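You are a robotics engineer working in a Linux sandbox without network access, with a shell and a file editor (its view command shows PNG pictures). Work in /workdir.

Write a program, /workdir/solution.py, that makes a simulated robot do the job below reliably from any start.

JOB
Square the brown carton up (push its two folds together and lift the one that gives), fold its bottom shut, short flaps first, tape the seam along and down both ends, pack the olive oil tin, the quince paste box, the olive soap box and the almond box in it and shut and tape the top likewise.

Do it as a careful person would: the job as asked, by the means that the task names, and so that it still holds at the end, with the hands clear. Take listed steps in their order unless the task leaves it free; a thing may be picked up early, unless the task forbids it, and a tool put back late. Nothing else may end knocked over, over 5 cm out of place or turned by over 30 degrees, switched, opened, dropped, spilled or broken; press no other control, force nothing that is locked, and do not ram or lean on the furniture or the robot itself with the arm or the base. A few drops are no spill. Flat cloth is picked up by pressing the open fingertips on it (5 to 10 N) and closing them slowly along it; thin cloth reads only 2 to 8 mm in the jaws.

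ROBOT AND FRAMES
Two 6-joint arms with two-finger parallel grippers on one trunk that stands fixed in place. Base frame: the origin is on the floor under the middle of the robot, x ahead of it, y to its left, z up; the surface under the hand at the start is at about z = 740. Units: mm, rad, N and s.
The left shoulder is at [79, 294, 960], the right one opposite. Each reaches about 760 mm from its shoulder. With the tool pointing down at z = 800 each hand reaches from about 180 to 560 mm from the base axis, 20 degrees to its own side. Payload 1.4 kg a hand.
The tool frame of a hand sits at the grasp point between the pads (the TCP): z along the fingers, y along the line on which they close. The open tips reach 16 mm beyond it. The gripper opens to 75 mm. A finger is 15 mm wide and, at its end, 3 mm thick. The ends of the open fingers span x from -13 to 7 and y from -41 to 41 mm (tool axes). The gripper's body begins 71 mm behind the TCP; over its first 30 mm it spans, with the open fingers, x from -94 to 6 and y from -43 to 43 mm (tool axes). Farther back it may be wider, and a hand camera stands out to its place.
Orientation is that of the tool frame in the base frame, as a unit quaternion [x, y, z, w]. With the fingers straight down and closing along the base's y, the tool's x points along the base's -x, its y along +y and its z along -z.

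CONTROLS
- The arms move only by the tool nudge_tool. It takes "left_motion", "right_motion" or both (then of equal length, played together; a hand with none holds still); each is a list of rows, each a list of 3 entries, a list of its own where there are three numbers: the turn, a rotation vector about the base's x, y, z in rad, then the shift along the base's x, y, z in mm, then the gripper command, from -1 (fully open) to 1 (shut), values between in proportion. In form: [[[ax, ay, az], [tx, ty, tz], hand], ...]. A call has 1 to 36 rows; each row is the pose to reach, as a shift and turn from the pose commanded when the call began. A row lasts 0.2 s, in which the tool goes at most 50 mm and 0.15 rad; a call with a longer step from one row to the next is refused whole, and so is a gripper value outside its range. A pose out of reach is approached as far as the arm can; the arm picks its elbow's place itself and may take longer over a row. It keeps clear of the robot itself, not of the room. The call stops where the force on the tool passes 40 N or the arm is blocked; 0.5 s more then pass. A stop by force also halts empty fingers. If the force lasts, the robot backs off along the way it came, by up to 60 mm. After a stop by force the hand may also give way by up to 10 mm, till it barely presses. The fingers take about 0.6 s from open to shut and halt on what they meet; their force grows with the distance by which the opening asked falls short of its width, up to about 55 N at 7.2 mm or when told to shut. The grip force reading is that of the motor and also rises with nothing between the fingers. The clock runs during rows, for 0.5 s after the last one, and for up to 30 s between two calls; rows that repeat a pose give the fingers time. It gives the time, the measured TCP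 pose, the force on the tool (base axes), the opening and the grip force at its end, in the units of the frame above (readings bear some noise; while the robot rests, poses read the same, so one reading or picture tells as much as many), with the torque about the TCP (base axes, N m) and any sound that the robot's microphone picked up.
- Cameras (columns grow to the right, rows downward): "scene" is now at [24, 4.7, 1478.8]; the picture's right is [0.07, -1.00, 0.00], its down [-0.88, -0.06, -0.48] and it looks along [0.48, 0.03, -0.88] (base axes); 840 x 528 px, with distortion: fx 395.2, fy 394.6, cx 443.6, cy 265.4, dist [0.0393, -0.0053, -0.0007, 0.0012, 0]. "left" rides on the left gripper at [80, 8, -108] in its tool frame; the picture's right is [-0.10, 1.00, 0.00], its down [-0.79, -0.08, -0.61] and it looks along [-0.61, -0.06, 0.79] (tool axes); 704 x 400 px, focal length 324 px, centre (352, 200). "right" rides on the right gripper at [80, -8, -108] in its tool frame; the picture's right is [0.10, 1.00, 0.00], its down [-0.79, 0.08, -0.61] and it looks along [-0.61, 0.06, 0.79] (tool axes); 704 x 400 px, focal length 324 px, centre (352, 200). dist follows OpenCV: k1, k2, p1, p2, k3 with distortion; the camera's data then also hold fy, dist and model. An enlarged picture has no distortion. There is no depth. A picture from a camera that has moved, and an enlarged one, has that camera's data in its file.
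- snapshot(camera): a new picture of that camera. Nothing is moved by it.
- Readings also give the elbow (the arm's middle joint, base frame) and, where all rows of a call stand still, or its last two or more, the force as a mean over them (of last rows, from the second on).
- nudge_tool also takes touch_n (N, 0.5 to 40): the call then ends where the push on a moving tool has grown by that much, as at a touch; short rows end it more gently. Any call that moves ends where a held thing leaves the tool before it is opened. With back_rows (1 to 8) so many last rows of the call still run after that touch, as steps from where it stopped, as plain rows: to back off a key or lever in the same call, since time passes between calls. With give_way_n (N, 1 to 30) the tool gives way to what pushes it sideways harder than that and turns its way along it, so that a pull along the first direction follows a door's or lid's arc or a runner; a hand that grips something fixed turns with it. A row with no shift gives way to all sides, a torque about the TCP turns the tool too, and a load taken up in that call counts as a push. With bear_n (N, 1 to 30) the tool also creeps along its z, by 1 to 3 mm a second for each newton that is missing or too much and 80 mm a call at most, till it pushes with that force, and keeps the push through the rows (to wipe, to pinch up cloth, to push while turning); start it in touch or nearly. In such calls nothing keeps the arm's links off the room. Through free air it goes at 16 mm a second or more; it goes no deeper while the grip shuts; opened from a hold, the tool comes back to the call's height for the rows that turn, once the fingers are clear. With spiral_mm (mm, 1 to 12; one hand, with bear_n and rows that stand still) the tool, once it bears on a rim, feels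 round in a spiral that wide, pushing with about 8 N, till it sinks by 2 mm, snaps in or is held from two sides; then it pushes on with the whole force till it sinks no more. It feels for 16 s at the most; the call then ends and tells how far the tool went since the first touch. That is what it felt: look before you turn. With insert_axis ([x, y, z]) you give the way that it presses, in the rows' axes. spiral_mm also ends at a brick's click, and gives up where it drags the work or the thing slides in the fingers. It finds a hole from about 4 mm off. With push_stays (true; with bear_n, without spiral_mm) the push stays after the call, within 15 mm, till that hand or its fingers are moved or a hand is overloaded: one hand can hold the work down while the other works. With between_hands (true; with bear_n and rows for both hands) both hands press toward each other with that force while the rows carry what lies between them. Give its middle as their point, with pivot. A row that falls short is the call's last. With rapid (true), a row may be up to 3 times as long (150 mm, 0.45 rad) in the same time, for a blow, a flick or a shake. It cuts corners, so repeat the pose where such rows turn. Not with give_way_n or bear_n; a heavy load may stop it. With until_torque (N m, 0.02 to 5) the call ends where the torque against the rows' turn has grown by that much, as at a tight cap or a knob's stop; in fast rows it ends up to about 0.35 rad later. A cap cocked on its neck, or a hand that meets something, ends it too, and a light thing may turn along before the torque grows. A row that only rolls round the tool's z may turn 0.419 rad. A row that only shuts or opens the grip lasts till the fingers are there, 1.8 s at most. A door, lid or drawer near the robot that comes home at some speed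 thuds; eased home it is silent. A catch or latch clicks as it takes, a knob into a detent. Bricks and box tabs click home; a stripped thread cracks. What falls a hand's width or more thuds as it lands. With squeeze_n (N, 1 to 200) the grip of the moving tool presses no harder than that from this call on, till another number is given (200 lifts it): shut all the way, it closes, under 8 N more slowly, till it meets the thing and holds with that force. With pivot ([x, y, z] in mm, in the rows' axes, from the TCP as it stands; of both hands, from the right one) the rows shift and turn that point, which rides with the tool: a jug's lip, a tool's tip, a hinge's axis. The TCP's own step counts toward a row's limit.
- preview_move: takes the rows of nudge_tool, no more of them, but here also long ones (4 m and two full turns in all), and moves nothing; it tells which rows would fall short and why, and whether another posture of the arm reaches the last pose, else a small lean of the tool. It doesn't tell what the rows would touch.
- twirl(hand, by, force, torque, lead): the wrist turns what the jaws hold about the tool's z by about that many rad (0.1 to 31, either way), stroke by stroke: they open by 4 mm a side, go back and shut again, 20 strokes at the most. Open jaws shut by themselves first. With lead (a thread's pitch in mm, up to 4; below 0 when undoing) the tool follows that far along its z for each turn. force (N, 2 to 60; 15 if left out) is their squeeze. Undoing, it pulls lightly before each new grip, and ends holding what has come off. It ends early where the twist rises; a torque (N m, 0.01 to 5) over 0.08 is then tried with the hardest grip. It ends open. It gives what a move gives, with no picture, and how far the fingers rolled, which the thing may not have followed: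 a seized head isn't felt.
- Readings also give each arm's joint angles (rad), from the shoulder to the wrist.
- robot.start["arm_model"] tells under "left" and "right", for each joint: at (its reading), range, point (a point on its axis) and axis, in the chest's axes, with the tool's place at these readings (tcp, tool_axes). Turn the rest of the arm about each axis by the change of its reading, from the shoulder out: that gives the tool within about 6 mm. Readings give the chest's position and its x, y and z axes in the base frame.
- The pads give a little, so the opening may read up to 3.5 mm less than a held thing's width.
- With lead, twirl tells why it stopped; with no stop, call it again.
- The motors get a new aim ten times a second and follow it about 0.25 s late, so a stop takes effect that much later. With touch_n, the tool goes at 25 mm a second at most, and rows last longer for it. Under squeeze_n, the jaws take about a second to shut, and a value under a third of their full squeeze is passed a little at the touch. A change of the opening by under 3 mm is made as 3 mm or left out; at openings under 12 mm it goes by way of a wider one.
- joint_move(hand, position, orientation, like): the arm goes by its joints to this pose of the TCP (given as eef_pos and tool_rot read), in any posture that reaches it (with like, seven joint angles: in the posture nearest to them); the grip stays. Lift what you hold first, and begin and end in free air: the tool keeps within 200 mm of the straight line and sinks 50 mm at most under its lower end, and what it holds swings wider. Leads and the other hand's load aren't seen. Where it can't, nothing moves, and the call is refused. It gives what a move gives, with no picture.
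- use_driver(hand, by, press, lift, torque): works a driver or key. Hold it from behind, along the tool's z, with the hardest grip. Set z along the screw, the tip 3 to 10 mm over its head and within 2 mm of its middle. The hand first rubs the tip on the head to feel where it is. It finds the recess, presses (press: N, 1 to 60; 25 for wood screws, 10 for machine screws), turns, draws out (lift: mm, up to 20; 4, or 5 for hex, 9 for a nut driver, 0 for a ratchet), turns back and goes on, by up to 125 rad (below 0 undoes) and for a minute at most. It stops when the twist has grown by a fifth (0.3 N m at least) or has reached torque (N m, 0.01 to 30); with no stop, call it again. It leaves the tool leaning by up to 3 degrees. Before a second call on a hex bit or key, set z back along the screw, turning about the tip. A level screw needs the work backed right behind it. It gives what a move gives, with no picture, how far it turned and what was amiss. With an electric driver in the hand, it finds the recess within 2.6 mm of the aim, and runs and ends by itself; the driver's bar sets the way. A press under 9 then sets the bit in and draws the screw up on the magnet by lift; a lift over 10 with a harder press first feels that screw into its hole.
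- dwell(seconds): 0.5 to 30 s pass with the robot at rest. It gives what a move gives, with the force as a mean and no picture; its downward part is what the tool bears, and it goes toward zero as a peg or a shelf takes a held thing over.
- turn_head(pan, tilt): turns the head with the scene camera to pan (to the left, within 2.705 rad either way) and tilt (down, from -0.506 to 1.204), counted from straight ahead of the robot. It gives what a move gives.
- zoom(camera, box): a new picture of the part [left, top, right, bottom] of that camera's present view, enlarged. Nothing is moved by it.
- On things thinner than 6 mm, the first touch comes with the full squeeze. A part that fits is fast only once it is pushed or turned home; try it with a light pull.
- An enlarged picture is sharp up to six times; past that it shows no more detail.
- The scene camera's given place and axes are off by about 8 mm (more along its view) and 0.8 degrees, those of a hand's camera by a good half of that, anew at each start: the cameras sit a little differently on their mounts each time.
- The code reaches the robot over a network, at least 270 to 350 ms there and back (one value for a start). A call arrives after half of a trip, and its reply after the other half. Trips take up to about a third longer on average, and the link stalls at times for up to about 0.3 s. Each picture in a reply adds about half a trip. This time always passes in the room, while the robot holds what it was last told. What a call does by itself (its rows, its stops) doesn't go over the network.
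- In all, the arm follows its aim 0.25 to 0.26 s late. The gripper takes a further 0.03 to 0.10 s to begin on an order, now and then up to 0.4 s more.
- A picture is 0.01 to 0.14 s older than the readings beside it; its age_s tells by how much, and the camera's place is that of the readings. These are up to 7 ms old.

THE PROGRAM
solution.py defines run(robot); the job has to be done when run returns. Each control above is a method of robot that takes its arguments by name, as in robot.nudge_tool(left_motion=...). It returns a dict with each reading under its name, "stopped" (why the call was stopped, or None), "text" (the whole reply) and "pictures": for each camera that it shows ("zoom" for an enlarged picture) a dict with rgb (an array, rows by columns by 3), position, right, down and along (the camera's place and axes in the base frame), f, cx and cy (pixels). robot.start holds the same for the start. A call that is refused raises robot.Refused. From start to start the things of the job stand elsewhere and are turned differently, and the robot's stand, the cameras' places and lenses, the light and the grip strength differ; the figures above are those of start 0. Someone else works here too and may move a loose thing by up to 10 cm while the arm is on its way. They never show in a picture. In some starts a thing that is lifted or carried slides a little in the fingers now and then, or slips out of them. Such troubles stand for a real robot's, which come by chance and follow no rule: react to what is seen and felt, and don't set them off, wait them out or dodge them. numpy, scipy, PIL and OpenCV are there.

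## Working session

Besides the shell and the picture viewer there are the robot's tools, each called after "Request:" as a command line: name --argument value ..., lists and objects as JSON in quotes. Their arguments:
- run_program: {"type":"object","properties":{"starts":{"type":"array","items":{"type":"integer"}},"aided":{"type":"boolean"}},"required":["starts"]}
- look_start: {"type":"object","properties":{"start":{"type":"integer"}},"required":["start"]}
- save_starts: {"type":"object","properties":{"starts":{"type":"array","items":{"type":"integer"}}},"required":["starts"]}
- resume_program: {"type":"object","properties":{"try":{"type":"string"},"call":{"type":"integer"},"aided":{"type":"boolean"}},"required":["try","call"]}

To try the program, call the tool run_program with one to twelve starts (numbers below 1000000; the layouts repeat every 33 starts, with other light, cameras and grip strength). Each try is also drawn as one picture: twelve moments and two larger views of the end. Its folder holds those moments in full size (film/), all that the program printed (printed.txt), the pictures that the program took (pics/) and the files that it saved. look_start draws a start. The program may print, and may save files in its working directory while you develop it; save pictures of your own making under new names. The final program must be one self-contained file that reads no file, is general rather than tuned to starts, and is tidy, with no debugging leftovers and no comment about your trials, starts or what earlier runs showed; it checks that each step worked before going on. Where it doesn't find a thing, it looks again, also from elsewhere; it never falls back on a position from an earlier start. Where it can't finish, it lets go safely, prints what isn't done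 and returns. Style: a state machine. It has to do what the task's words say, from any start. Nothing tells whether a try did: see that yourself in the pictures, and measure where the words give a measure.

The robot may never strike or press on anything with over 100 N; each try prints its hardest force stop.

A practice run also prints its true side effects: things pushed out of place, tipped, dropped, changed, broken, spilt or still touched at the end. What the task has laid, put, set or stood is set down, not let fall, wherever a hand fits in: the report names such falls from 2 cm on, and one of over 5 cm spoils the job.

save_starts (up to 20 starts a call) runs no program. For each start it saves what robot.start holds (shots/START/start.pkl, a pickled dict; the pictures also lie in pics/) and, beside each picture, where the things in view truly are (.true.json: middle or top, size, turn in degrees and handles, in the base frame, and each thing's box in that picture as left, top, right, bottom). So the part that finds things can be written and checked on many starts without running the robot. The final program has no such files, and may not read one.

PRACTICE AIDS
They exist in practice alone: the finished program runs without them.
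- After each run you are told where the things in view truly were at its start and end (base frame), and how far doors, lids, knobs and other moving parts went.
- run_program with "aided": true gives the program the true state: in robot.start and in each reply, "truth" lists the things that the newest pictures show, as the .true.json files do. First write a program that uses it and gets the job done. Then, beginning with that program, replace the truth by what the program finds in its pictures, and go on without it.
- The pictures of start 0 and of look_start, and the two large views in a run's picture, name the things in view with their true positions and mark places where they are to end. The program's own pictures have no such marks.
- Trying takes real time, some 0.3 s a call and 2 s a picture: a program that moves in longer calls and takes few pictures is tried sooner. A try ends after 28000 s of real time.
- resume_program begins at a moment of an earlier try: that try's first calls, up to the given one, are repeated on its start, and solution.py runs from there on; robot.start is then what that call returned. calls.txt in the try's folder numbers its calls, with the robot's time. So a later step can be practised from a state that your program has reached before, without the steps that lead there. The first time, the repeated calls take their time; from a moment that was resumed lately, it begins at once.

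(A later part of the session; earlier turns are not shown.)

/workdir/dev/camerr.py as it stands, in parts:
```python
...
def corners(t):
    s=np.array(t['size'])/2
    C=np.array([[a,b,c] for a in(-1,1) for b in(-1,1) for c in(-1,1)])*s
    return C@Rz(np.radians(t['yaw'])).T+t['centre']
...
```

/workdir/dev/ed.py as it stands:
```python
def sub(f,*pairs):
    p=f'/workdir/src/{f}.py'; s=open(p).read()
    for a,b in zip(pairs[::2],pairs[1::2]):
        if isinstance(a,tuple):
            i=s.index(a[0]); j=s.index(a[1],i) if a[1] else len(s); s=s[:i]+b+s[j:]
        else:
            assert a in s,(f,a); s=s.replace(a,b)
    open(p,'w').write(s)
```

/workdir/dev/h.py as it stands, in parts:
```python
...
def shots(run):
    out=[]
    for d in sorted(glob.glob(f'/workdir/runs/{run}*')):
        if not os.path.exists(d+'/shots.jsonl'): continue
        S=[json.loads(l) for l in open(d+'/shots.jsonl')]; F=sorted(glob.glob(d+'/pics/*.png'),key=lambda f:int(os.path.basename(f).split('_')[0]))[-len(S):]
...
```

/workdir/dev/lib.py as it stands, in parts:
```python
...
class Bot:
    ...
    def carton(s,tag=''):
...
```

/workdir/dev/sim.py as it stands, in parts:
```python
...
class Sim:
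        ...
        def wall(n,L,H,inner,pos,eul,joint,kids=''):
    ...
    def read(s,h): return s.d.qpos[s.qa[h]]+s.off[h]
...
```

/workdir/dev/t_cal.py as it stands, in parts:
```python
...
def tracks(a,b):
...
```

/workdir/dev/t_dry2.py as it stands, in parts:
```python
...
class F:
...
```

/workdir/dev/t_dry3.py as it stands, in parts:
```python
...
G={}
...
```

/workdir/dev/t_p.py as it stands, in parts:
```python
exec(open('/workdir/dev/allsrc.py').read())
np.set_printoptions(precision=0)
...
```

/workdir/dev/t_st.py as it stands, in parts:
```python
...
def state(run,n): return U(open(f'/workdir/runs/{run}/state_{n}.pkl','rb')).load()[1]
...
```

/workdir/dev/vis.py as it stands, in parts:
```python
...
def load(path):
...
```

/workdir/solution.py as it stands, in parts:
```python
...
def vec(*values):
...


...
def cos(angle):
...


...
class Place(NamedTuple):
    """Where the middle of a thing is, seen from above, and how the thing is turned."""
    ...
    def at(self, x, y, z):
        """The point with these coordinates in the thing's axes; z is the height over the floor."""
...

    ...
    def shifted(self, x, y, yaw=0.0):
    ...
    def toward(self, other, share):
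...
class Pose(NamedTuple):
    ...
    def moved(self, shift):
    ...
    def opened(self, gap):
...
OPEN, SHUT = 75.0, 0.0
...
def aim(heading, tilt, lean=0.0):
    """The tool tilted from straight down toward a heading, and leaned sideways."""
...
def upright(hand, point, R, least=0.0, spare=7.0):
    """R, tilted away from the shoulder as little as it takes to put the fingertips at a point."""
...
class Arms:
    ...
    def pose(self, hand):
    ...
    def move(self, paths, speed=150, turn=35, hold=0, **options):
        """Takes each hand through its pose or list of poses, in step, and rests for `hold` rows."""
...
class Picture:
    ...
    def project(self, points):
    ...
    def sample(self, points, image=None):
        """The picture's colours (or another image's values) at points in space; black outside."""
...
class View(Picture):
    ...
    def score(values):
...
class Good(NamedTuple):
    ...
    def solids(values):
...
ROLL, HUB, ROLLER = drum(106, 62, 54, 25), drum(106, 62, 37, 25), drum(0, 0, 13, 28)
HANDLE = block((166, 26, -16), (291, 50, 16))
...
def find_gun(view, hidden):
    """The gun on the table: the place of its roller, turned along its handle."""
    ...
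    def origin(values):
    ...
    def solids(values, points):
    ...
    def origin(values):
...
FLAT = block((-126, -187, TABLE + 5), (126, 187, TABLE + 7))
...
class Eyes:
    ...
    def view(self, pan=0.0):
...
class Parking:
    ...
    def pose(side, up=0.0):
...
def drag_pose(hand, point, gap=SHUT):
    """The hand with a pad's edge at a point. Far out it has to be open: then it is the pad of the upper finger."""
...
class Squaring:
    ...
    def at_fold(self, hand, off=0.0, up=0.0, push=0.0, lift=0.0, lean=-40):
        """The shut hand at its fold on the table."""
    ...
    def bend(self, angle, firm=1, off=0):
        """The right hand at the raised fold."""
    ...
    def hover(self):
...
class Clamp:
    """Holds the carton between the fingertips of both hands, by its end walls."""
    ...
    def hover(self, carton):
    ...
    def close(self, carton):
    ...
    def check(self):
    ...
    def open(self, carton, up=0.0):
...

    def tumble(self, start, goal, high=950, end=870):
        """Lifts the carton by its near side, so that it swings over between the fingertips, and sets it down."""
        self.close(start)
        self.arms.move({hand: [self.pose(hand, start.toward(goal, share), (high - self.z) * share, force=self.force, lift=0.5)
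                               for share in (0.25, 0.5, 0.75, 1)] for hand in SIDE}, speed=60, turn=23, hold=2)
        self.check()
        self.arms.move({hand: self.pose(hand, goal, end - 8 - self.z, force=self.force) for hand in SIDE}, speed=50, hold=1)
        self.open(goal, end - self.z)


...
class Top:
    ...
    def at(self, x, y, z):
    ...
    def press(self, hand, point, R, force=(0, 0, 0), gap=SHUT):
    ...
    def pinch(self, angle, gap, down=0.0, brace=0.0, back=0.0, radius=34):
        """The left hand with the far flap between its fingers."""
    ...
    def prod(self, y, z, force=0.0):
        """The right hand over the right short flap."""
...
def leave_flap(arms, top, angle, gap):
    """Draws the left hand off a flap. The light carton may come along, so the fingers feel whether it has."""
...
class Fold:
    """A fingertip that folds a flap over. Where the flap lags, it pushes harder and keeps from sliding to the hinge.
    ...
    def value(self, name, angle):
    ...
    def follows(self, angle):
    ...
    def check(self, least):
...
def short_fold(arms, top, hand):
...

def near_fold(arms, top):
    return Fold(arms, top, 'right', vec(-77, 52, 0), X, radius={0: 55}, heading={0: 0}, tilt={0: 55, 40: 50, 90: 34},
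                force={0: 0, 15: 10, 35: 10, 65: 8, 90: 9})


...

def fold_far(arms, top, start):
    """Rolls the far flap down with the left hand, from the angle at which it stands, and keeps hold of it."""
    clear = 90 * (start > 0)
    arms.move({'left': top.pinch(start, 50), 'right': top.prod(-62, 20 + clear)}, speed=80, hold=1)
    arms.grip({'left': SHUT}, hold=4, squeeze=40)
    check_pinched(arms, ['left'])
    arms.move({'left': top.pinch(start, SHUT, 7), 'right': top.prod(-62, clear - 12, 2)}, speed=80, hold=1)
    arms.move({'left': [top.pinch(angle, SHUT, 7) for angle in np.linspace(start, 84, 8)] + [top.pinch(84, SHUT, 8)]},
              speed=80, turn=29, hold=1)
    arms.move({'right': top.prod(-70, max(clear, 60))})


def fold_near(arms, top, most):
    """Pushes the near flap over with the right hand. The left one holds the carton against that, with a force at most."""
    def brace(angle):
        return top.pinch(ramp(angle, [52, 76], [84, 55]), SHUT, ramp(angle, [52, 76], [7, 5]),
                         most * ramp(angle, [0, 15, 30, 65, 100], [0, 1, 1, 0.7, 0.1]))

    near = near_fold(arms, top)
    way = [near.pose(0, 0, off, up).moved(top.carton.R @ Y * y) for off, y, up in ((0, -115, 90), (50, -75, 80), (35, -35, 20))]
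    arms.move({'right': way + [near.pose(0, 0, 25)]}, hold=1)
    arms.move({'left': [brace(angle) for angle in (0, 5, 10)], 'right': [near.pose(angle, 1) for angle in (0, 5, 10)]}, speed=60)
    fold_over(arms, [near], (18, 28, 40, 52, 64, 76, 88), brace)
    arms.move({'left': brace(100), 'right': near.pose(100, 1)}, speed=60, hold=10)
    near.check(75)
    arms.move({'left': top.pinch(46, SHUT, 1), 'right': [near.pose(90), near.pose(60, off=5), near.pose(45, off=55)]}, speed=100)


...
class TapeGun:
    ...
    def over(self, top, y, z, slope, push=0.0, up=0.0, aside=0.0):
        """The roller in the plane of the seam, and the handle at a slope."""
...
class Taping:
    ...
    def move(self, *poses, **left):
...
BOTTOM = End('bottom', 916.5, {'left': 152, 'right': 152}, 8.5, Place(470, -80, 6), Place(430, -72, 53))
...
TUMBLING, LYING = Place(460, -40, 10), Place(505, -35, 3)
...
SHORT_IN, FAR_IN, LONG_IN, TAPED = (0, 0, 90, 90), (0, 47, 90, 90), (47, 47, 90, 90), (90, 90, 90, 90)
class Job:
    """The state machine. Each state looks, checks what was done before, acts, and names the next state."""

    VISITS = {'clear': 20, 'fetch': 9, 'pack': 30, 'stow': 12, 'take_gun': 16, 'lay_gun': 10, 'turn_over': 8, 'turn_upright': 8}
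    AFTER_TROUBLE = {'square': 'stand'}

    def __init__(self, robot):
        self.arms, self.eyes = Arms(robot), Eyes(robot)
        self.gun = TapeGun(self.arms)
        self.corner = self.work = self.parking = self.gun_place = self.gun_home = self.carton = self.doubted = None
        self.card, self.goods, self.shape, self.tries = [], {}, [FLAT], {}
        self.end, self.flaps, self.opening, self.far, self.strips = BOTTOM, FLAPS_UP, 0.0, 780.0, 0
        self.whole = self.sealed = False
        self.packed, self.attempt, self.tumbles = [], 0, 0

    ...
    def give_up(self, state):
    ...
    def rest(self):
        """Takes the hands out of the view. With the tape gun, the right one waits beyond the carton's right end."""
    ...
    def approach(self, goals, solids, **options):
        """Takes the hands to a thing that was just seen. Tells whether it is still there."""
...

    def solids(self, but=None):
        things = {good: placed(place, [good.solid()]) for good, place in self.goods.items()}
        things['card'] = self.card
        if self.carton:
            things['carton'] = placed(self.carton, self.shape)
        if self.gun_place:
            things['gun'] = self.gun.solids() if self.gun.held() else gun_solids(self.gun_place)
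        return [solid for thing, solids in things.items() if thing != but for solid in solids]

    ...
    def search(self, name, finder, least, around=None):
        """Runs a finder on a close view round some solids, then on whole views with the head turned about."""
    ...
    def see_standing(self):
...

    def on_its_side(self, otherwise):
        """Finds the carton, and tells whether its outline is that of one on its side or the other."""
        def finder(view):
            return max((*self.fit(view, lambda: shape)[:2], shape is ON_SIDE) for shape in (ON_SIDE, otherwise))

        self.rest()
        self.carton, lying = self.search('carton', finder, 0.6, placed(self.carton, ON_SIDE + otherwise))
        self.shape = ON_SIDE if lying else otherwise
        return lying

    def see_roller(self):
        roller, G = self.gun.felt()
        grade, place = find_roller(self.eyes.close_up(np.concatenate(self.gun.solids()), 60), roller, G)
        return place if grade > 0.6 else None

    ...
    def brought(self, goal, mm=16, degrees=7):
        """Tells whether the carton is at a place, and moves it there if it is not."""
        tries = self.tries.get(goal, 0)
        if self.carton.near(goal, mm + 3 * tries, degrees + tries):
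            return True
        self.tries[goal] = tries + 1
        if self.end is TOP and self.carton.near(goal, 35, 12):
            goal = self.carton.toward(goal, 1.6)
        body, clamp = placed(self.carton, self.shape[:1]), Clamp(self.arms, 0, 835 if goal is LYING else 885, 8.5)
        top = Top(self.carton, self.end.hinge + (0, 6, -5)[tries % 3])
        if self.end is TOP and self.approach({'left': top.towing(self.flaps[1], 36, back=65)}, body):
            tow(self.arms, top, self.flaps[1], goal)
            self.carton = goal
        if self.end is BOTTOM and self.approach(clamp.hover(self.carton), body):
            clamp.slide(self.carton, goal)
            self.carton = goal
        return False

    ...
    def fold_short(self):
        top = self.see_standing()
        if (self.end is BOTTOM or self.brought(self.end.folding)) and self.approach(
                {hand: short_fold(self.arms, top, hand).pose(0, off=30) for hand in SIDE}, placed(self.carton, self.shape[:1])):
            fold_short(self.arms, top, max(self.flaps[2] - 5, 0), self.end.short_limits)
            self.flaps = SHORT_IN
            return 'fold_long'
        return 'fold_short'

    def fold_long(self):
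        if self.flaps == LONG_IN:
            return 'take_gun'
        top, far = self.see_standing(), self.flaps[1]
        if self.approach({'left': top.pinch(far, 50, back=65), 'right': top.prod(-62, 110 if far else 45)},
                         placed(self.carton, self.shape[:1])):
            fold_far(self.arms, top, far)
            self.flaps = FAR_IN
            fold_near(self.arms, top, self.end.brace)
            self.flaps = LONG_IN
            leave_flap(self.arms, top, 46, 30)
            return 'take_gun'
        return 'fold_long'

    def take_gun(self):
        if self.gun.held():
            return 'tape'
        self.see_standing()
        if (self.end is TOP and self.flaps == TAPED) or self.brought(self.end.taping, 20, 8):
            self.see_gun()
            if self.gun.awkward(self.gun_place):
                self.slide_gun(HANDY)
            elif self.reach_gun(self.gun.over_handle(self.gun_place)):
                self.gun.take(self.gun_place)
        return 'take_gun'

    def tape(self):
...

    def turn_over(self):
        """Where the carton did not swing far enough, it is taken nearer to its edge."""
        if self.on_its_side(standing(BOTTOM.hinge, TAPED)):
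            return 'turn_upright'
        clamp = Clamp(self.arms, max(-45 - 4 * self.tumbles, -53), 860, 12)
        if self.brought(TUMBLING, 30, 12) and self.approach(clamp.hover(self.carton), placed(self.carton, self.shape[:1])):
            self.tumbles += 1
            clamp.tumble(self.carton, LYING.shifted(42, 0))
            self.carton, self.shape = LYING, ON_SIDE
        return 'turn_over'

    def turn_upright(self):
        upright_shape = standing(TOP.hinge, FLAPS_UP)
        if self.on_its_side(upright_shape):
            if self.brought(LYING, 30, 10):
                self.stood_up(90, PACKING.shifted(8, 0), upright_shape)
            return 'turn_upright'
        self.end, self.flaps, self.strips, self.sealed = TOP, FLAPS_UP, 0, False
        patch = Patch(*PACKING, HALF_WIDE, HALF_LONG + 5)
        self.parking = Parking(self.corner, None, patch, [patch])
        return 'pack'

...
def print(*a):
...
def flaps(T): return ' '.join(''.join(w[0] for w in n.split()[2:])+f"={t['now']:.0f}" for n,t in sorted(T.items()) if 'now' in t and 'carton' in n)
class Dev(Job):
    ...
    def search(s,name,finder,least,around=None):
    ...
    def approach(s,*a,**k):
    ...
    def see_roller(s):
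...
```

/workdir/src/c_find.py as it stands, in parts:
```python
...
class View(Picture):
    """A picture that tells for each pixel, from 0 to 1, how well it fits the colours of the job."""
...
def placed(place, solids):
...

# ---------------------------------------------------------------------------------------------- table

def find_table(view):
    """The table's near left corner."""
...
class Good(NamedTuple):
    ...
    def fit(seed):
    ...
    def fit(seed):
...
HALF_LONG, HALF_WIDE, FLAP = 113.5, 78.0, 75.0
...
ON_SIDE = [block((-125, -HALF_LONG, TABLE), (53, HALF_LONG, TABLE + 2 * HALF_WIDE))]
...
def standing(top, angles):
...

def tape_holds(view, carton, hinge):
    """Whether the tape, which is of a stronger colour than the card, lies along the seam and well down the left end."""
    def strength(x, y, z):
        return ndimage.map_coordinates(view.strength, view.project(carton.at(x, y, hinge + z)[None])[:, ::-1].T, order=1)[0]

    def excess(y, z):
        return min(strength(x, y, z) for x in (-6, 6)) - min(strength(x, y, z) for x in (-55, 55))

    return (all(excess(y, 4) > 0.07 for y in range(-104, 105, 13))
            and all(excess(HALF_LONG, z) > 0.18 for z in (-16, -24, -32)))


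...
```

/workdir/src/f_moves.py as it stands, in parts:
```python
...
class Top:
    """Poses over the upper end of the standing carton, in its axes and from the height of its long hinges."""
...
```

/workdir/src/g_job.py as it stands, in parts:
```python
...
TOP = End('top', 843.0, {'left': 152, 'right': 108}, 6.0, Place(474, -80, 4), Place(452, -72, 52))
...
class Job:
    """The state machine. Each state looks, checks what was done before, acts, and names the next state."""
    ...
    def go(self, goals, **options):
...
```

```bash
cd /workdir; cp -r src src_bak21; cd dev; cat > /tmp/e.py <<'E'
import sys; sys.path.insert(0,'/workdir/dev')
from ed import sub
sub('c_find','def tape_holds(','''def short_flaps(view, carton, hinge):
    """The angles of the short flaps. One that is folded in shows as bright as the far flap, the inside much darker."""
    def brightness(*ranges):
        return np.median(view.sample(np.array([carton.at(x, y, hinge + z) for x, y, z in product(*ranges)]), view.value))

    least = 0.72 * brightness([HALF_WIDE - 1], range(-80, 81, 20), (50, 60))
    return [90 * int(brightness((15, 30, 45), vec(60, 75, 90) * side, [0]) > least) for side in SIDE.values()]


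def tape_holds(''')
sub('f_moves',('    def tumble(self','\n\n# ------'),'''    def tumble(self, start, over, goal):
        """Lifts the carton by its near side, so that it swings over between the fingertips, and sets it down.

        It is carried on as it comes down: then the table tips it fully if it has not swung far enough.
        """
        self.close(start)
        self.arms.move({hand: [self.pose(hand, start.toward(over, share), 90 * share, force=self.force, lift=0.5)
                               for share in (0.25, 0.5, 0.75, 1)] for hand in SIDE}, speed=60, turn=23, hold=2)
        self.check()
        way = (over, 42), (over.toward(goal, 0.5), 36), (goal, 28), (goal, 2)
        self.arms.move({hand: [self.pose(hand, *step, force=self.force) for step in way] for hand in SIDE}, speed=50, hold=1)
        self.open(goal, 10)
''',
('def near_fold(','def fold_far('),'''def near_fold(arms, top, radius):
    return Fold(arms, top, 'right', vec(-77, 52, 0), X, radius={0: radius}, heading={0: 0}, tilt={0: 55, 40: 50, 90: 34},
                force={0: 0, 15: 10, 35: 10, 65: 8, 90: 9})


def fold_over(arms, folds, angles, brace):
    """Takes the flaps through some angles, waiting for them at each. brace(angle) gives the other hand's pose."""
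    for angle in angles:
        for _ in range(3):
            arms.move({fold.hand: fold.pose(angle, 1) for fold in folds} | brace(angle), speed=60, hold=1)
            if all([fold.follows(angle) for fold in folds]):
                break


def fold_short(arms, top, angles, limits):
    """Folds the short flaps in, beyond shut, so that they stay down. Where one is in already, its hand holds the wall."""
    folds = {hand: short_fold(arms, top, hand) for hand, angle in zip(SIDE, angles) if angle < 90}
    start = max(min(angles) - 5, 0)

    def brace(angle, off=0.0):
        return {hand: short_fold(arms, top, hand).pose(0, 0.6 * max(cos(angle), 0), off, -75)
                for hand in SIDE if hand not in folds}

    def path(hand, first, last, firm):
        return [folds[hand].pose(min(angle, limits[hand]), firm) for angle in np.linspace(first, last, 6)]

    arms.move({hand: fold.pose(start) for hand, fold in folds.items()} | brace(90, 12), speed=80)
    fold_over(arms, folds.values(), np.linspace(start + 14, 104, 7), brace)
    arms.move({hand: path(hand, 110, 152, 1) for hand in folds} | brace(90, 30), speed=80, hold=15)
    for fold in folds.values():
        fold.check(85)
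    arms.move({hand: path(hand, 152, 90, 0) + [fold.pose(70, 0, 70, -26)] for hand, fold in folds.items()}, speed=100)


''',
'def fold_near(arms, top, most):','def fold_near(arms, top, most, radius):',
'near = near_fold(arms, top)','near = near_fold(arms, top, radius)',
'(18, 28, 40, 52, 64, 76, 88), brace)',"(18, 28, 40, 52, 64, 76, 88), lambda angle: {'left': brace(angle)})")
sub('g_job',
("    VISITS = ","    AFTER_TROUBLE"),"""    VISITS = {'clear': 20, 'fetch': 9, 'fold_short': 9, 'fold_long': 9, 'take_gun': 16, 'lay_gun': 10, 'turn_over': 12,
              'turn_upright': 8, 'pack': 30, 'stow': 12}
""",
"self.packed, self.attempt, self.tumbles = [], 0, 0","self.packed, self.attempt = [], 0",
("    def on_its_side(","    def see_roller("),'''    def see_which(self, *shapes):
        """Finds the carton, and tells which of some shapes fits its outline best."""
        def finder(view):
            return max((*self.fit(view, lambda: shape)[:2], index) for index, shape in enumerate(shapes))

        self.rest()
        self.carton, index = self.search('carton', finder, 0.6, placed(self.carton, sum(shapes, [])))
        self.shape = shapes[index]
        return index

    def on_its_side(self, otherwise):
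        return self.see_which(ON_SIDE, otherwise) == 0

''',
"fold_short(self.arms, top, max(self.flaps[2] - 5, 0), self.end.short_limits)","fold_short(self.arms, top, self.flaps[2:], self.end.short_limits)",
("    def fold_long(self):","    def take_gun("),'''    def fold_long(self):
        """The light may mislead the look at the short flaps, so it sends back to them three times at most."""
        if self.flaps == LONG_IN:
            return 'check_long'
        top, far = self.see_standing(), self.flaps[1]
        if not far and self.attempt < 3:
            self.flaps = (0, 0, *short_flaps(self.eyes.last, self.carton, self.end.hinge))
            if self.flaps != SHORT_IN:
                return 'fold_short'
        if self.approach({'left': top.pinch(far, 50, back=65), 'right': top.prod(-62, 110 if far else 45)},
                         placed(self.carton, self.shape[:1])):
            fold_far(self.arms, top, far)
            self.flaps = FAR_IN
            fold_near(self.arms, top, self.end.brace, 55 - 6 * min(self.attempt, 2))
            self.flaps = LONG_IN
            leave_flap(self.arms, top, 46, 30)
            return 'check_long'
        return 'fold_long'

    def check_long(self):
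        """A flap that was folded stays half shut; one that the hand missed stands upright."""
        cases = LONG_IN, FAR_IN, SHORT_IN
        self.flaps = cases[self.see_which(*(standing(self.end.hinge, case) for case in cases))]
        return 'take_gun' if self.flaps == LONG_IN else 'fold_long'

''',
("    def turn_over(self):","    def turn_upright("),'''    def turn_over(self):
        if self.on_its_side(standing(BOTTOM.hinge, TAPED)):
            return 'turn_upright'
        clamp = Clamp(self.arms, -50, 860, 12)
        if self.brought(TUMBLING, 30, 12) and self.approach(clamp.hover(self.carton), placed(self.carton, self.shape[:1])):
            clamp.tumble(self.carton, TUMBLING.shifted(7, 0), LYING.shifted(45, 0))
            self.carton, self.shape = LYING, ON_SIDE
        return 'turn_over'

''')
E
python3 /tmp/e.py; cd ..; ./mk a_base b_pic c_find d_eyes e_plan f_moves g_job; python3 - <<'E'
import ast,re,collections
s=open('/workdir/solution.py').read(); t=ast.parse(s)
names=collections.Counter(re.findall(r'\w+',s))
defs=[n.name for n in ast.walk(t) if isinstance(n,(ast.FunctionDef,ast.ClassDef))]+[n.id for b in t.body if isinstance(b,ast.Assign) for x in b.targets for n in ast.walk(x) if isinstance(n,ast.Name)]
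print('unused',[d for d in defs if names[d]<2])
L=s.split('\n'); print(len(L),collections.Counter((len(l)>120)+(len(l)>125)+(len(l)>130) for l in L))
print([ (i,l) for i,l in enumerate(L) if re.search(r'print\(|open\(|truth|trial|\bstart \d',l) and 'self.open' not in l and 'def open' not in l])
E
python3 -m pyflakes solution.py 2>&1 | head; sed -n 1,26p src/c_find.py; sed -n 89,296p src/c_find.py
```

```text
unused []
2413 Counter({0: 2376, 1: 24, 2: 10, 3: 3})
[(513, '                for trial in (best + step, best - step):'), (514, '                    value = score(trial)'), (516, '                        best, top = trial, value'), (1947, "                print(f'{state}: {trouble}')"), (1950, "        print('Done.')"), (1961, '        print(f\'Stopped in the state "{state}". Not done: {", ".join(left) or "putting the tape gun back"}.\')'), (2387, "            print(f'stow: {trouble}')")]
python3.13: No module named pyflakes


def chroma(rgb):
    rgb = rgb.astype(np.float32) + 10
    return np.log(rgb[..., [0, 2]] / rgb[..., 1:2])


def rise(value, low, high):
    return np.clip((value - low) / (high - low), 0, 1)


def disc(size):
    return cv2.getStructuringElement(cv2.MORPH_ELLIPSE, (int(size) | 1,) * 2)


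WHITE_FROM_TABLE = vec(0.28, 0.06)
BENCH = Grid(1000, 150, 700, -900, 4)


def white_point(picture):
    """The chroma of white in this light, taken from the green table."""
    top = picture.sample(Grid(750, 350, 300, -500, 4).level(TABLE))
    colours = chroma(top[(top.max(-1) < 230) & (top.max(-1) > 40)])
    return np.median(colours[colours[:, 0] < -0.1], 0) + WHITE_FROM_TABLE



def climb(score, start, steps, rounds):
    """A local maximum of score, by steps along each parameter that are halved from round to round."""
    best, steps = np.array(start, float), np.array(steps, float)
    top = score(best)
    for _ in range(rounds):
        for _ in range(12):
            before = top
            for step in np.diag(steps)[steps > 0]:
                for trial in (best + step, best - step):
                    value = score(trial)
                    if value > top:
                        best, top = trial, value
                        break
            if top == before:
                break
        steps /= 2
    return top, best


def best_of(score, starts, steps, keep=4, rounds=5):
    """The best maximum that is reached from the most promising starts."""
    starts = sorted(starts, key=lambda start: -score(np.array(start, float)))[:keep]
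    rough = max((climb(score, start, steps, 2) for start in starts), key=lambda result: result[0])
    return climb(score, rough[1], np.array(steps) / 2, rounds - 1)[1]


def peaks(view, weights, z, size, count):
    """The places, at a height, round which most weight lies within a size."""
    dense = cv2.GaussianBlur(view.sample(BENCH.level(z), weights), (0, 0), size / BENCH.step / 3)
    found = []
    for _ in range(count):
        _, top, _, pixel = cv2.minMaxLoc(dense)
        if top > 0.05:
            found.append(BENCH.point(pixel))
            cv2.circle(dense, pixel, int(size / BENCH.step), 0, -1)
    return found


def block(low, high):
    return np.array([(x, y, z) for x in (low[0], high[0]) for y in (low[1], high[1]) for z in (low[2], high[2])], float)


def placed(place, solids):
    return [points @ place.R.T + vec(place.x, place.y, 0) for points in solids]


# ---------------------------------------------------------------------------------------------- table

def find_table(view):
    """The table's near left corner."""
    green = (view.sample(BENCH.level(TABLE), view.table) > 0.5).astype(np.uint8)
    green = cv2.morphologyEx(cv2.morphologyEx(green, cv2.MORPH_CLOSE, disc(3)), cv2.MORPH_OPEN, disc(9))
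    labels, _ = ndimage.label(green)
    sizes = np.bincount(labels.ravel())[1:] * BENCH.step ** 2
    top = np.isin(labels, np.flatnonzero(sizes > 200 ** 2) + 1)
    if not top.any():
        raise Trouble('the table is not in sight')
    near = np.percentile(np.where(top, BENCH.xy[..., 0], np.inf).min(0)[top.any(0)], 45)
    left = np.median(np.where(top, BENCH.xy[..., 1], -np.inf).max(1)[top.any(1) & (BENCH.xy[:, 0, 0] > near)])
    return vec(near, left)


def card_patch(left, right, low, high):
    """A part of the leaning card, counted from the middle of its foot."""
    return np.array([(0.83 * up, y, TABLE + up) for y in (left, right) for up in (low, high)])


CARD = card_patch(230, -230, -9, 243)
DRAWINGS = [card_patch(y + 37, y - 37, *row) for y in (-155, -51, 51, 155) for row in ((26, 66), (133, 177))]


def find_card(view, hidden):
    """The corners of the card with the drawings that stands behind the work, if there is one."""
    drawn = view.warm * (1 - hidden) - 0.6
    paper = 0.2 * view.pale - view.table - hidden

    def score(values):
        place = Place(*values)
        return 3 * view.total(drawn, placed(place, DRAWINGS)) + view.total(paper, placed(place, [CARD]))

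    starts = [(x, y, 0) for x in range(600, 900, 30) for y in range(-450, 100, 35)]
    place = Place(*best_of(score, starts, (16, 16, 5), keep=8))
    return placed(place, [CARD]) if view.share(drawn, placed(place, DRAWINGS)) > 0 else []


# ---------------------------------------------------------------------------------------------- goods

class Good(NamedTuple):
    name: str
    length: float
    width: float
    height: float

    def solid(self):
        return block((-self.length / 2, -self.width / 2, TABLE), (self.length / 2, self.width / 2, TABLE + self.height))

    def on_edge(self):
        return self._replace(width=self.height, height=self.width)


TIN = Good('olive oil tin', 114, 55, 38)
QUINCE = Good('quince paste box', 90, 56, 32)
SOAP = Good('olive soap box', 80, 52, 30)
ALMOND = Good('almond box', 88, 54, 38)
GOODS = (TIN, QUINCE, SOAP, ALMOND)


def good_colour(view, good):
    if good.name == ALMOND.name:
        return view.tinted(100, 160, 0.15)
    if good.name == TIN.name:
        vivid = view.tinted(214, 270, 0.17) * rise(view.strength + view.value / 400, 0.55, 0.7)
        return np.maximum(vivid, view.tinted(206, 270, 0.11) * rise(view.value, 150, 170))
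    if good.name == QUINCE.name:
        return view.tinted(275, 355, 0.38)
    bright = np.maximum(view.pale, view.burnt)
    glare = cv2.morphologyEx(bright, cv2.MORPH_OPEN, disc(80 * view.mm(vec(500, 0, TABLE))))
    cream = view.tinted(245, 350, 0.08) * (1 - rise(view.strength, 0.36, 0.46))
    return np.maximum(bright * (1 - cv2.dilate(glare, disc(9))), cream)


def find_good(view, good, hidden, seeds=None):
    """Where a good lies on the table. Pixels in `hidden` belong to other things."""
    own = good_colour(view, good) * (1 - hidden)
    weights = own - view.table * (1 - own) * (1 - hidden)

    def solids(values):
        return placed(Place(*values), [good.solid()])

    def fit(seed):
        values = best_of(lambda v: view.total(weights, solids(v)),
                         [(*seed, yaw) for yaw in range(0, 180, 15)], (10, 10, 12), keep=3)
        lettering = min(view.share(view.pale * (1 - own), solids(values)), 0.2)
        grade = view.share(weights, solids(values)) + lettering - view.around(own, solids(values), 12)
        return grade, Place(*values)

    if seeds is None:
        seeds = peaks(view, own, TABLE + good.height / 2, good.length, 5)
    return max(map(fit, seeds), default=(0, None), key=lambda result: result[0])


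# ---------------------------------------------------------------------------------------------- tape gun

def drum(x, y, radius, half):
    return np.array([(x + radius * cos(a), y + radius * sin(a), z) for a in range(0, 360, 20) for z in (-half, half)])


# The gun's axes: the origin in the middle of its roller, x along the handle, y toward the roll's side.
ROLL, HUB, ROLLER = drum(106, 62, 54, 25), drum(106, 62, 37, 25), drum(0, 0, 13, 28)
HANDLE = block((166, 26, -16), (291, 50, 16))
BAND_END = drum(0, 0, 13, 22)
BAND = np.concatenate([drum(0, 0, 13, 24), drum(100, 10, 1, 24), drum(61, 92, 1, 24)])
GUN_HEIGHT, GUN_CENTRE = 769.0, (141, -51)


def lying_gun(place):
    """The roller's place and the axes of a gun that lies on its side."""
    return vec(place.x, place.y, GUN_HEIGHT), place.R @ rot_x(180)


def gun_solids(place):
    roller, G = lying_gun(place)
    return [roller + points @ G.T for points in (ROLL, HANDLE, ROLLER)]


def find_gun(view, hidden):
    """The gun on the table: the place of its roller, turned along its handle."""
    orange = view.tinted(275, 355, 0.25) * (1 - hidden)
    green = view.tinted(185, 240, 0.34) * (1 - hidden)
    dark = rise(view.value, 90, 60) * (1 - view.table)
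    plain = view.table * (1 - green)
    parts = ((orange - plain, ROLL), (2 * (green - orange), HUB[::2]), (green - plain, HANDLE), (dark - plain, ROLLER))

    def origin(values):
        return Place(*values).shifted(-106, 62)

    def solids(values, points):
        roller, G = lying_gun(origin(values))
        return [roller + points @ G.T]

    def fit(seed):
        values = best_of(lambda v: sum(view.total(weights, solids(v, points)) for weights, points in parts),
                         [(*seed, yaw) for yaw in range(0, 360, 10)], (10, 10, 8), keep=3)
        return min(view.share(parts[0][0], solids(values, ROLL)) * 1.5, view.share(parts[2][0], solids(values, HANDLE))), origin(values)

    return max(map(fit, peaks(view, orange, GUN_HEIGHT, 110, 3)), default=(0, None), key=lambda result: result[0])


def find_roller(view, roller, G):
    """Where the roller of the held gun is, beginning from where it should be. The depth is taken as given."""
    orange, vivid = view.tinted(275, 355, 0.45), view.tinted(275, 355, 0.9)
    weights = orange - (1 - orange) * rise(view.value, 45, 70) - 0.2
    ray = unit(roller - view.eye)
    across = unit(np.cross(ray, Z))
    beyond = G.T @ unit(np.cross(ray, np.cross(ray, G @ (80, 50, 0)))) * 26
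    parts = ((weights, ROLL), (2 * weights, BAND), (4 * vivid, BAND_END), (-4 * vivid, BAND_END + beyond))

    def origin(values):
        return roller + across * values[0] + np.cross(ray, across) * values[1]

    def solids(values, points):
        return [origin(values) + points @ (rot(ray, values[2]) @ G).T]

    starts = [(x, y, 0) for x in range(-60, 61, 10) for y in range(-60, 61, 10)]
    values = best_of(lambda v: sum(view.total(weights, solids(v, points)) for weights, points in parts), starts, (5, 5, 3))
    return view.share(orange, solids(values, BAND)), origin(values)
```

```bash
cd /workdir/dev; cat > t_dry4.py <<'E'
exec(open('t_dry2.py').read().split('Clamp.check')[0])
Clamp.check=lambda s:None; Fold.check=lambda s,l:None
def fresh():
    f=F(); j=Job(f); j.approach=lambda goals,solids,**k:(j.go(goals),True)[1]; return f,j
for end in (TOP,BOTTOM):
  for fl in ((0,0,0,0),(0,0,0,90),(0,0,90,0)):
    f,j=fresh(); j.end=end; j.carton=end.folding; j.flaps=fl; j.shape=standing(end.hinge,fl); j.see_standing=lambda:Top(j.carton,end.hinge)
    print(j.fold_short(),j.flaps,*f.low[:4],'...',*f.low[-3:]); f.low=[]; j.rest(); print('   rest',*f.low)
f,j=fresh(); j.carton=TUMBLING; j.shape=standing(BOTTOM.hinge,TAPED); j.on_its_side=lambda o:False; print(j.turn_over(),*f.low)
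f,j=fresh(); j.carton=LYING.shifted(-85,0,7); j.shape=ON_SIDE; j.brought(LYING,30,10); print(*f.low)
f,j=fresh(); j.end=TOP; j.carton=TOP.folding; j.flaps=FAR_IN; j.attempt=2; j.shape=standing(TOP.hinge,FAR_IN); j.see_standing=lambda:Top(j.carton,TOP.hinge)
leave_flap=lambda *a:None; print(j.fold_long(),*f.low)
# the looks, on logged pictures
for run,n in (('168_start120',423),('168_start93',459),('168_start93',484),('168_start99',122),('168_start99',99)):
    j=Job.__new__(Job); j.__dict__=state(run,n); s=[s for s in shots(run) if s['run']==run and s['n']>n][0]; v=View(load(s['file']),np.array(s['mount']),np.array(s['white']))
    j.rest=lambda:None; j.eyes.close_up=lambda *a:v; j.eyes.last=v
    if j.flaps==LONG_IN: print(run,n,j.check_long(),j.flaps)
    else: j.see_standing(); print(run,n,short_flaps(v,j.carton,j.end.hinge))
E
python3 t_dry4.py; cd ..; awk 'length>122{print FILENAME":"FNR": "$0}' src/[a-g]_*.py
```

```text
fold_long (0, 0, 90, 90) l33z890/r33z890 l41z890/r45z890 l42z892/r44z890 l44z881/r45z877 ... l36z801/r52z808 l31z772/r52z804 l33z781/r42z811
   rest l32z919/r32z918
fold_long (0, 0, 90, 90) l33z890/r33z890 l41z890/r44z815 l42z892/r43z813 l44z881/r43z813 ... l36z801/r46z815 l31z772/r43z815 l33z781
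   rest l32z919/r32z820
fold_long (0, 0, 90, 90) l33z890/r33z890 l41z815/r44z890 l40z817/r44z890 l40z817/r45z877 ... l42z815/r52z808 l40z815/r52z804 r42z814
   rest l32z821/r32z918
fold_long (0, 0, 90, 90) l32z963/r32z961 l43z963/r43z963 l43z966/r42z963 l45z955/r44z950 ... l27z875/r36z882 l19z849/r31z858 l20z856/r24z863
   rest l23z989/r24z988
fold_long (0, 0, 90, 90) l32z963/r32z961 l42z963/r43z888 l43z966/r41z887 l45z955/r42z887 ... l27z875/r45z888 l19z849/r42z888 l20z856
   rest l23z989/r32z891
fold_long (0, 0, 90, 90) l32z963/r32z961 l42z888/r43z963 l41z890/r42z963 l41z891/r44z950 ... l43z888/r36z882 l42z888/r31z858 r24z865
   rest l32z891/r24z988
turn_over l34z892/r33z901 l35z829/r34z829 l36z829/r28z822 l39z849/r27z830 l28z837/r27z829 l30z837/r37z831
l34z867/r33z876 l35z804/r35z804 l36z804/r32z799 l36z819/r31z806 l33z824/r33z815 l30z823/r35z817 l30z804/r37z798 l33z804/r40z800
src/c_find.py:273:         return min(view.share(parts[0][0], solids(values, ROLL)) * 1.5, view.share(parts[2][0], solids(values, HANDLE))), origin(values)
src/c_find.py:294:     values = best_of(lambda v: sum(view.total(weights, solids(v, points)) for weights, points in parts), starts, (5, 5, 3))
src/c_find.py:355:         return ndimage.map_coordinates(view.strength, view.project(carton.at(x, y, hinge + z)[None])[:, ::-1].T, order=1)[0]
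src/f_moves.py:171:             self.arms.move({'left': [self.pose(x, y, 945), self.pose(0, 100, 945), self.pose(0, 230, 945)]}, speed=100, hold=1)
src/f_moves.py:202:         return self.bend(self.opening, 0, 22).moved(Z * up) if hand == 'right' and self.opening else self.at_fold(hand, 14, up)
src/f_moves.py:228:         for brace, angles, speed in (((5, -40), (30, 40, 50), 60), ((2, -63), (60, 70, 80, 90), 80), ((2, -63), (100, 110, 122), 80)):
src/f_moves.py:231:         arms.move({'left': [arms.told['left'].moved(self.left * out + Z * up) for out, up in ((8, 25), (30, 60), (170, 100))]})
src/f_moves.py:233:         arms.move({'right': [self.bend(angle, 0) for angle in np.linspace(130, 70, 6)] + [self.bend(70, 0, 30)]}, speed=80)
src/f_moves.py:262:         arms.move({hand: [arms.told[hand].opened(20)] * 3 + [pose(hand, 55, 52), pose(hand, 55, 52).opened(SHUT)]}, hold=4)
src/f_moves.py:267:                       for shift, tilt in (((-25, 0, 70), 32), ((-40, 70 * side, 75), 40))] for hand, side in SIDE.items()},
src/f_moves.py:288:         R, away = aim(55 - 25 * k - 0.15 * k * back, 60, 17 * k - 0.1 * k * back), vec(-0.8 * k, 0.2 * k - 0.2, 0.8 - 0.35 * k)
src/f_moves.py:362:         self.arms.move({hand: [self.pose(hand, *step, force=self.force) for step in way] for hand in SIDE}, speed=50, hold=1)
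src/f_moves.py:478:         return self.top.press(self.hand, point, aim(self.value('heading', angle), self.value('tilt', angle)), force * firm)
src/f_moves.py:558:     way = [near.pose(0, 0, off, up).moved(top.carton.R @ Y * y) for off, y, up in ((0, -115, 90), (50, -75, 80), (35, -35, 20))]
src/f_moves.py:560:     arms.move({'left': [brace(angle) for angle in (0, 5, 10)], 'right': [near.pose(angle, 1) for angle in (0, 5, 10)]}, speed=60)
src/f_moves.py:564:     arms.move({'left': top.pinch(46, SHUT, 1), 'right': [near.pose(90), near.pose(60, off=5), near.pose(45, off=55)]}, speed=100)
src/f_moves.py:700:         arms.move({'right': [self.pose(share, 2, 10).moved(lag) for share in np.linspace(0, 1, 5)]}, speed=70, turn=20, hold=1)
src/f_moves.py:779:         self.move(at(wall, -56, 88, 3.5).moved(lead), at(wall, -56, 88, push).moved(lead), left=self.top.astride(brace=push - 3.5))
src/f_moves.py:858:             arms.move({'right': [self.at(y + 10, max(z, 40), 70), self.at(100, 100, 80), self.at(-100, 100, 85)]}, speed=120)
src/g_job.py:60:         left = [f'taping the {end.name}' for end in (BOTTOM, TOP)[self.end is TOP:] if not (end is self.end and self.sealed)]
src/g_job.py:71:             over = np.all((local > corners.min(0) - 25) & (local < corners.max(0) + 25), axis=1, where=(True, True, False))
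src/g_job.py:336:         if self.approach({hand: drag_pose(hand, track[0] + 70 * Z) for hand, track in tracks.items()}, placed(start, [FLAT])):
src/g_job.py:370:                 {hand: short_fold(self.arms, top, hand).pose(0, off=30) for hand in SIDE}, placed(self.carton, self.shape[:1])):
src/g_job.py:451:         if self.brought(TUMBLING, 30, 12) and self.approach(clamp.hover(self.carton), placed(self.carton, self.shape[:1])):Traceback (most recent call last):
  File "/workdir/dev/t_dry4.py", line 12, in <module>
    leave_flap=lambda *a:None; print(j.fold_long(),*f.low)
                                     ~~~~~~~~~~~^^
  File "/workdir/src/g_job.py", line 391, in fold_long
    leave_flap(self.arms, top, 46, 30)
    ~~~~~~~~~~^^^^^^^^^^^^^^^^^^^^^^^^
  File "/workdir/src/f_moves.py", line 449, in leave_flap
    raise Trouble('the hand does not get off the flap')
t_st.Trouble: the hand does not get off the flap
```

```bash
cd /workdir/dev; cat > /tmp/e2.py <<'E'
import sys; sys.path.insert(0,'/workdir/dev')
from ed import sub
sub('c_find',
"        return min(view.share(parts[0][0], solids(values, ROLL)) * 1.5, view.share(parts[2][0], solids(values, HANDLE))), origin(values)",
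"        roll, handle = (view.share(weights, solids(values, points)) for weights, points in parts[::2])\n        return min(1.5 * roll, handle), origin(values)",
"for weights, points in parts), starts, (5, 5, 3))","for weights, points in parts),\n                     starts, (5, 5, 3))",
"        return ndimage.map_coordinates(view.strength, view.project(carton.at(x, y, hinge + z)[None])[:, ::-1].T, order=1)[0]",
"        pixels = view.project(carton.at(x, y, hinge + z)[None])\n        return ndimage.map_coordinates(view.strength, pixels[:, ::-1].T, order=1)[0]",
"for trial in (best + step, best - step):\n                    value = score(trial)","for other in (best + step, best - step):\n                    value = score(other)",
"best, top = trial, value","best, top = other, value")
sub('f_moves',
"            self.arms.move({'left': [self.pose(x, y, 945), self.pose(0, 100, 945), self.pose(0, 230, 945)]}, speed=100, hold=1)",
"            self.arms.move({'left': [self.pose(*point, 945) for point in ((x, y), (0, 100), (0, 230))]}, speed=100, hold=1)".replace(", speed=100",",\n                           speed=100"),
"        return self.bend(self.opening, 0, 22).moved(Z * up) if hand == 'right' and self.opening else self.at_fold(hand, 14, up)",
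"        if hand == 'right' and self.opening:\n            return self.bend(self.opening, 0, 22).moved(Z * up)\n        return self.at_fold(hand, 14, up)",
"((2, -63), (60, 70, 80, 90), 80), ((2, -63), (100, 110, 122), 80)):","((2, -63), (60, 70, 80, 90), 80),\n                                     ((2, -63), (100, 110, 122), 80)):",
"self.left * out + Z * up) for out, up in ((8, 25)","self.left * out + Z * up)\n                            for out, up in ((8, 25)",
"+ [self.bend(70, 0, 30)]}, speed=80)","+ [self.bend(70, 0, 30)]},\n                  speed=80)",
"pose(hand, 55, 52).opened(SHUT)]}, hold=4)","pose(hand, 55, 52).opened(SHUT)]},\n                  hold=4)",
"75), 40))] for hand, side in SIDE.items()},\n              speed=80)","75), 40))]\n               for hand, side in SIDE.items()}, speed=80)",
"        R, away = aim(55 - 25 * k - 0.15 * k * back, 60, 17 * k - 0.1 * k * back), vec(","        R = aim(55 - 25 * k - 0.15 * k * back, 60, 17 * k - 0.1 * k * back)\n        away = vec(",
"for step in way] for hand in SIDE}, speed=50","for step in way] for hand in SIDE},\n                       speed=50",
"        return self.top.press(self.hand, point, aim(self.value('heading', angle), self.value('tilt', angle)), force * firm)",
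"        R = aim(self.value('heading', angle), self.value('tilt', angle))\n        return self.top.press(self.hand, point, R, force * firm)",
".moved(top.carton.R @ Y * y) for off, y, up",".moved(top.carton.R @ Y * y)\n           for off, y, up",
"for angle in (0, 5, 10)]}, speed=60)","for angle in (0, 5, 10)]},\n              speed=60)",
"near.pose(45, off=55)]}, speed=100)","near.pose(45, off=55)]},\n              speed=100)",
"np.linspace(0, 1, 5)]}, speed=70, turn=20, hold=1)","np.linspace(0, 1, 5)]},\n                  speed=70, turn=20, hold=1)",
"at(wall, -56, 88, push).moved(lead), left=","at(wall, -56, 88, push).moved(lead),\n                  left=",
"self.at(-100, 100, 85)]}, speed=120)","self.at(-100, 100, 85)]},\n                      speed=120)")
sub('g_job',
"        left = [f'taping the {end.name}' for end in (BOTTOM, TOP)[self.end is TOP:] if not (end is self.end and self.sealed)]",
"        ends = (BOTTOM, TOP)[(self.end is TOP) + self.sealed:]\n        left = [f'shutting and taping the {end.name}' for end in ends]",
"            over = np.all((local > corners.min(0) - 25) & (local < corners.max(0) + 25), axis=1, where=(True, True, False))",
"            over = np.all(((local > corners.min(0) - 25) & (local < corners.max(0) + 25))[:, :2], axis=1)",
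"        if self.approach({hand: drag_pose(hand, track[0] + 70 * Z) for hand, track in tracks.items()}, placed(start, [FLAT])):",
"        hover = {hand: drag_pose(hand, track[0] + 70 * Z) for hand, track in tracks.items()}\n        if self.approach(hover, placed(start, [FLAT])):",
"""        if (self.end is BOTTOM or self.brought(self.end.folding)) and self.approach(
                {hand: short_fold(self.arms, top, hand).pose(0, off=30) for hand in SIDE}, placed(self.carton, self.shape[:1])):""",
"""        hover = {hand: short_fold(self.arms, top, hand).pose(0, off=30) for hand in SIDE}
        if (self.end is BOTTOM or self.brought(self.end.folding)) and self.approach(hover, self.body()):""",
"placed(self.carton, self.shape[:1])","self.body()",
"""'right': top.prod(-62, 110 if far else 45)},
                         self.body()):""","""'right': top.prod(-62, 110 if far else 45)}, self.body()):""",
"    def solids(self, but=None):","    def body(self):\n        \"\"\"The carton without its flaps.\"\"\"\n        return placed(self.carton, self.shape[:1])\n\n    def solids(self, but=None):",
"body, clamp = self.body(), Clamp(","clamp = Clamp(","back=65)}, body):","back=65)}, self.body()):","clamp.hover(self.carton), body):","clamp.hover(self.carton), self.body()):")
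E
python3 /tmp/e2.py; sed -i 's/^leave_flap=lambda \*a:None;/sys.modules["t_st"].leave_flap=lambda *a:None;/' t_dry4.py; sed -i 's/^Clamp.check=lambda s:None; /Clamp.check=lambda s:None; /' t_dry4.py; python3 t_dry4.py | tail -9; python3 t_dry3.py | sed -n '18p'; cat >> t_dry4.py <<'E'
s=[s for s in shots('168_start99') if s['tag']=='take_gun' and 'green tape gun' in s['truth']][1]; v=View(load(s['file']),np.array(s['mount']),np.array(s['white'])); print(find_gun(v,np.zeros(v.rgb.shape[:2],np.float32)))
s=[s for s in shots('168_start99') if s['tag']=='lay_gun'][0]; n=[s for s in shots('168_start99') if s['tag']=='check_tape'][0]; v=View(load(n['file']),np.array(s['mount']),np.array(s['white'])); print(tape_holds(v,Place(*s['carton']),BOTTOM.hinge))
for end,sealed in product((BOTTOM,TOP),(False,True)):
    f,j=fresh(); j.end,j.sealed=end,sealed; j.give_up('x')
E
python3 t_dry4.py | tail -6; cd ..; ./mk a_base b_pic c_find d_eyes e_plan f_moves g_job; awk 'length>122' solution.py | wc -l; cp solution.py /tmp/sol_169.py
```

```text
   rest l32z891/r24z988
turn_over l34z892/r33z901 l35z829/r34z829 l36z829/r28z822 l39z849/r27z830 l28z837/r27z829 l30z837/r37z831
l34z867/r33z876 l35z804/r35z804 l36z804/r32z799 l36z819/r31z806 l33z824/r33z815 l30z823/r35z817 l30z804/r37z798 l33z804/r40z800
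check_long l24z798/r32z940 l25z798/r34z940 l32z798 l33z748/r35z903 l11z720 r34z920 r36z873 l11z722/r46z873 l11z721/r50z882 l11z721/r51z867 l11z721/r53z862 l11z722/r58z849 l16z735/r61z839 l27z746/r65z822 l32z753/r60z804 l33z757/r60z787 l32z766/r55z801
168_start120 423 [0, 90]
168_start93 459 [90, 90]
168_start93 484 fold_long (0, 47, 90, 90)
168_start99 122 take_gun (47, 47, 90, 90)
168_start99 99 [90, 90]
17 [ 798. -668.  190.] (15, 27) True False False r9z831 r9z786 r6z755 r6z755 r6z757 r44z757 r44z755 r35z770 // r35z831 r38z786 r43z755 r44z755 r6z757 r6z757 r6z755 r8z770
(0.07223605063455622, Place(x=np.float64(542.9385561864424), y=np.float64(-80.99037461920425), yaw=np.float64(174.0)))
True
Stopped in the state "x". Not done: shutting and taping the bottom, shutting and taping the top, packing the olive oil tin, packing the quince paste box, packing the olive soap box, packing the almond box.
Stopped in the state "x". Not done: shutting and taping the top, packing the olive oil tin, packing the quince paste box, packing the olive soap box, packing the almond box.
Stopped in the state "x". Not done: shutting and taping the top, packing the olive oil tin, packing the quince paste box, packing the olive soap box, packing the almond box.
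Stopped in the state "x". Not done: packing the olive oil tin, packing the quince paste box, packing the olive soap box, packing the almond box.
0
```

```bash
cd /workdir/dev; cat > t_x.py <<'E'
from t_st import *
for s in [s for s in shots('168_start99') if s['tag']=='lay_gun'][:3]:
    v=View(load(s['file']),np.array(s['mount']),np.array(s['white'])); print(s['n'],find_gun(v,np.zeros(v.rgb.shape[:2],np.float32)))
E
python3 t_x.py
```

```text
189 (0.4157827712300155, Place(x=np.float64(637.2709576538083), y=np.float64(-494.01854705175816), yaw=np.float64(205.0)))
427 (0.43974514598166714, Place(x=np.float64(647.7709576538083), y=np.float64(-492.76854705175816), yaw=np.float64(205.0)))
```

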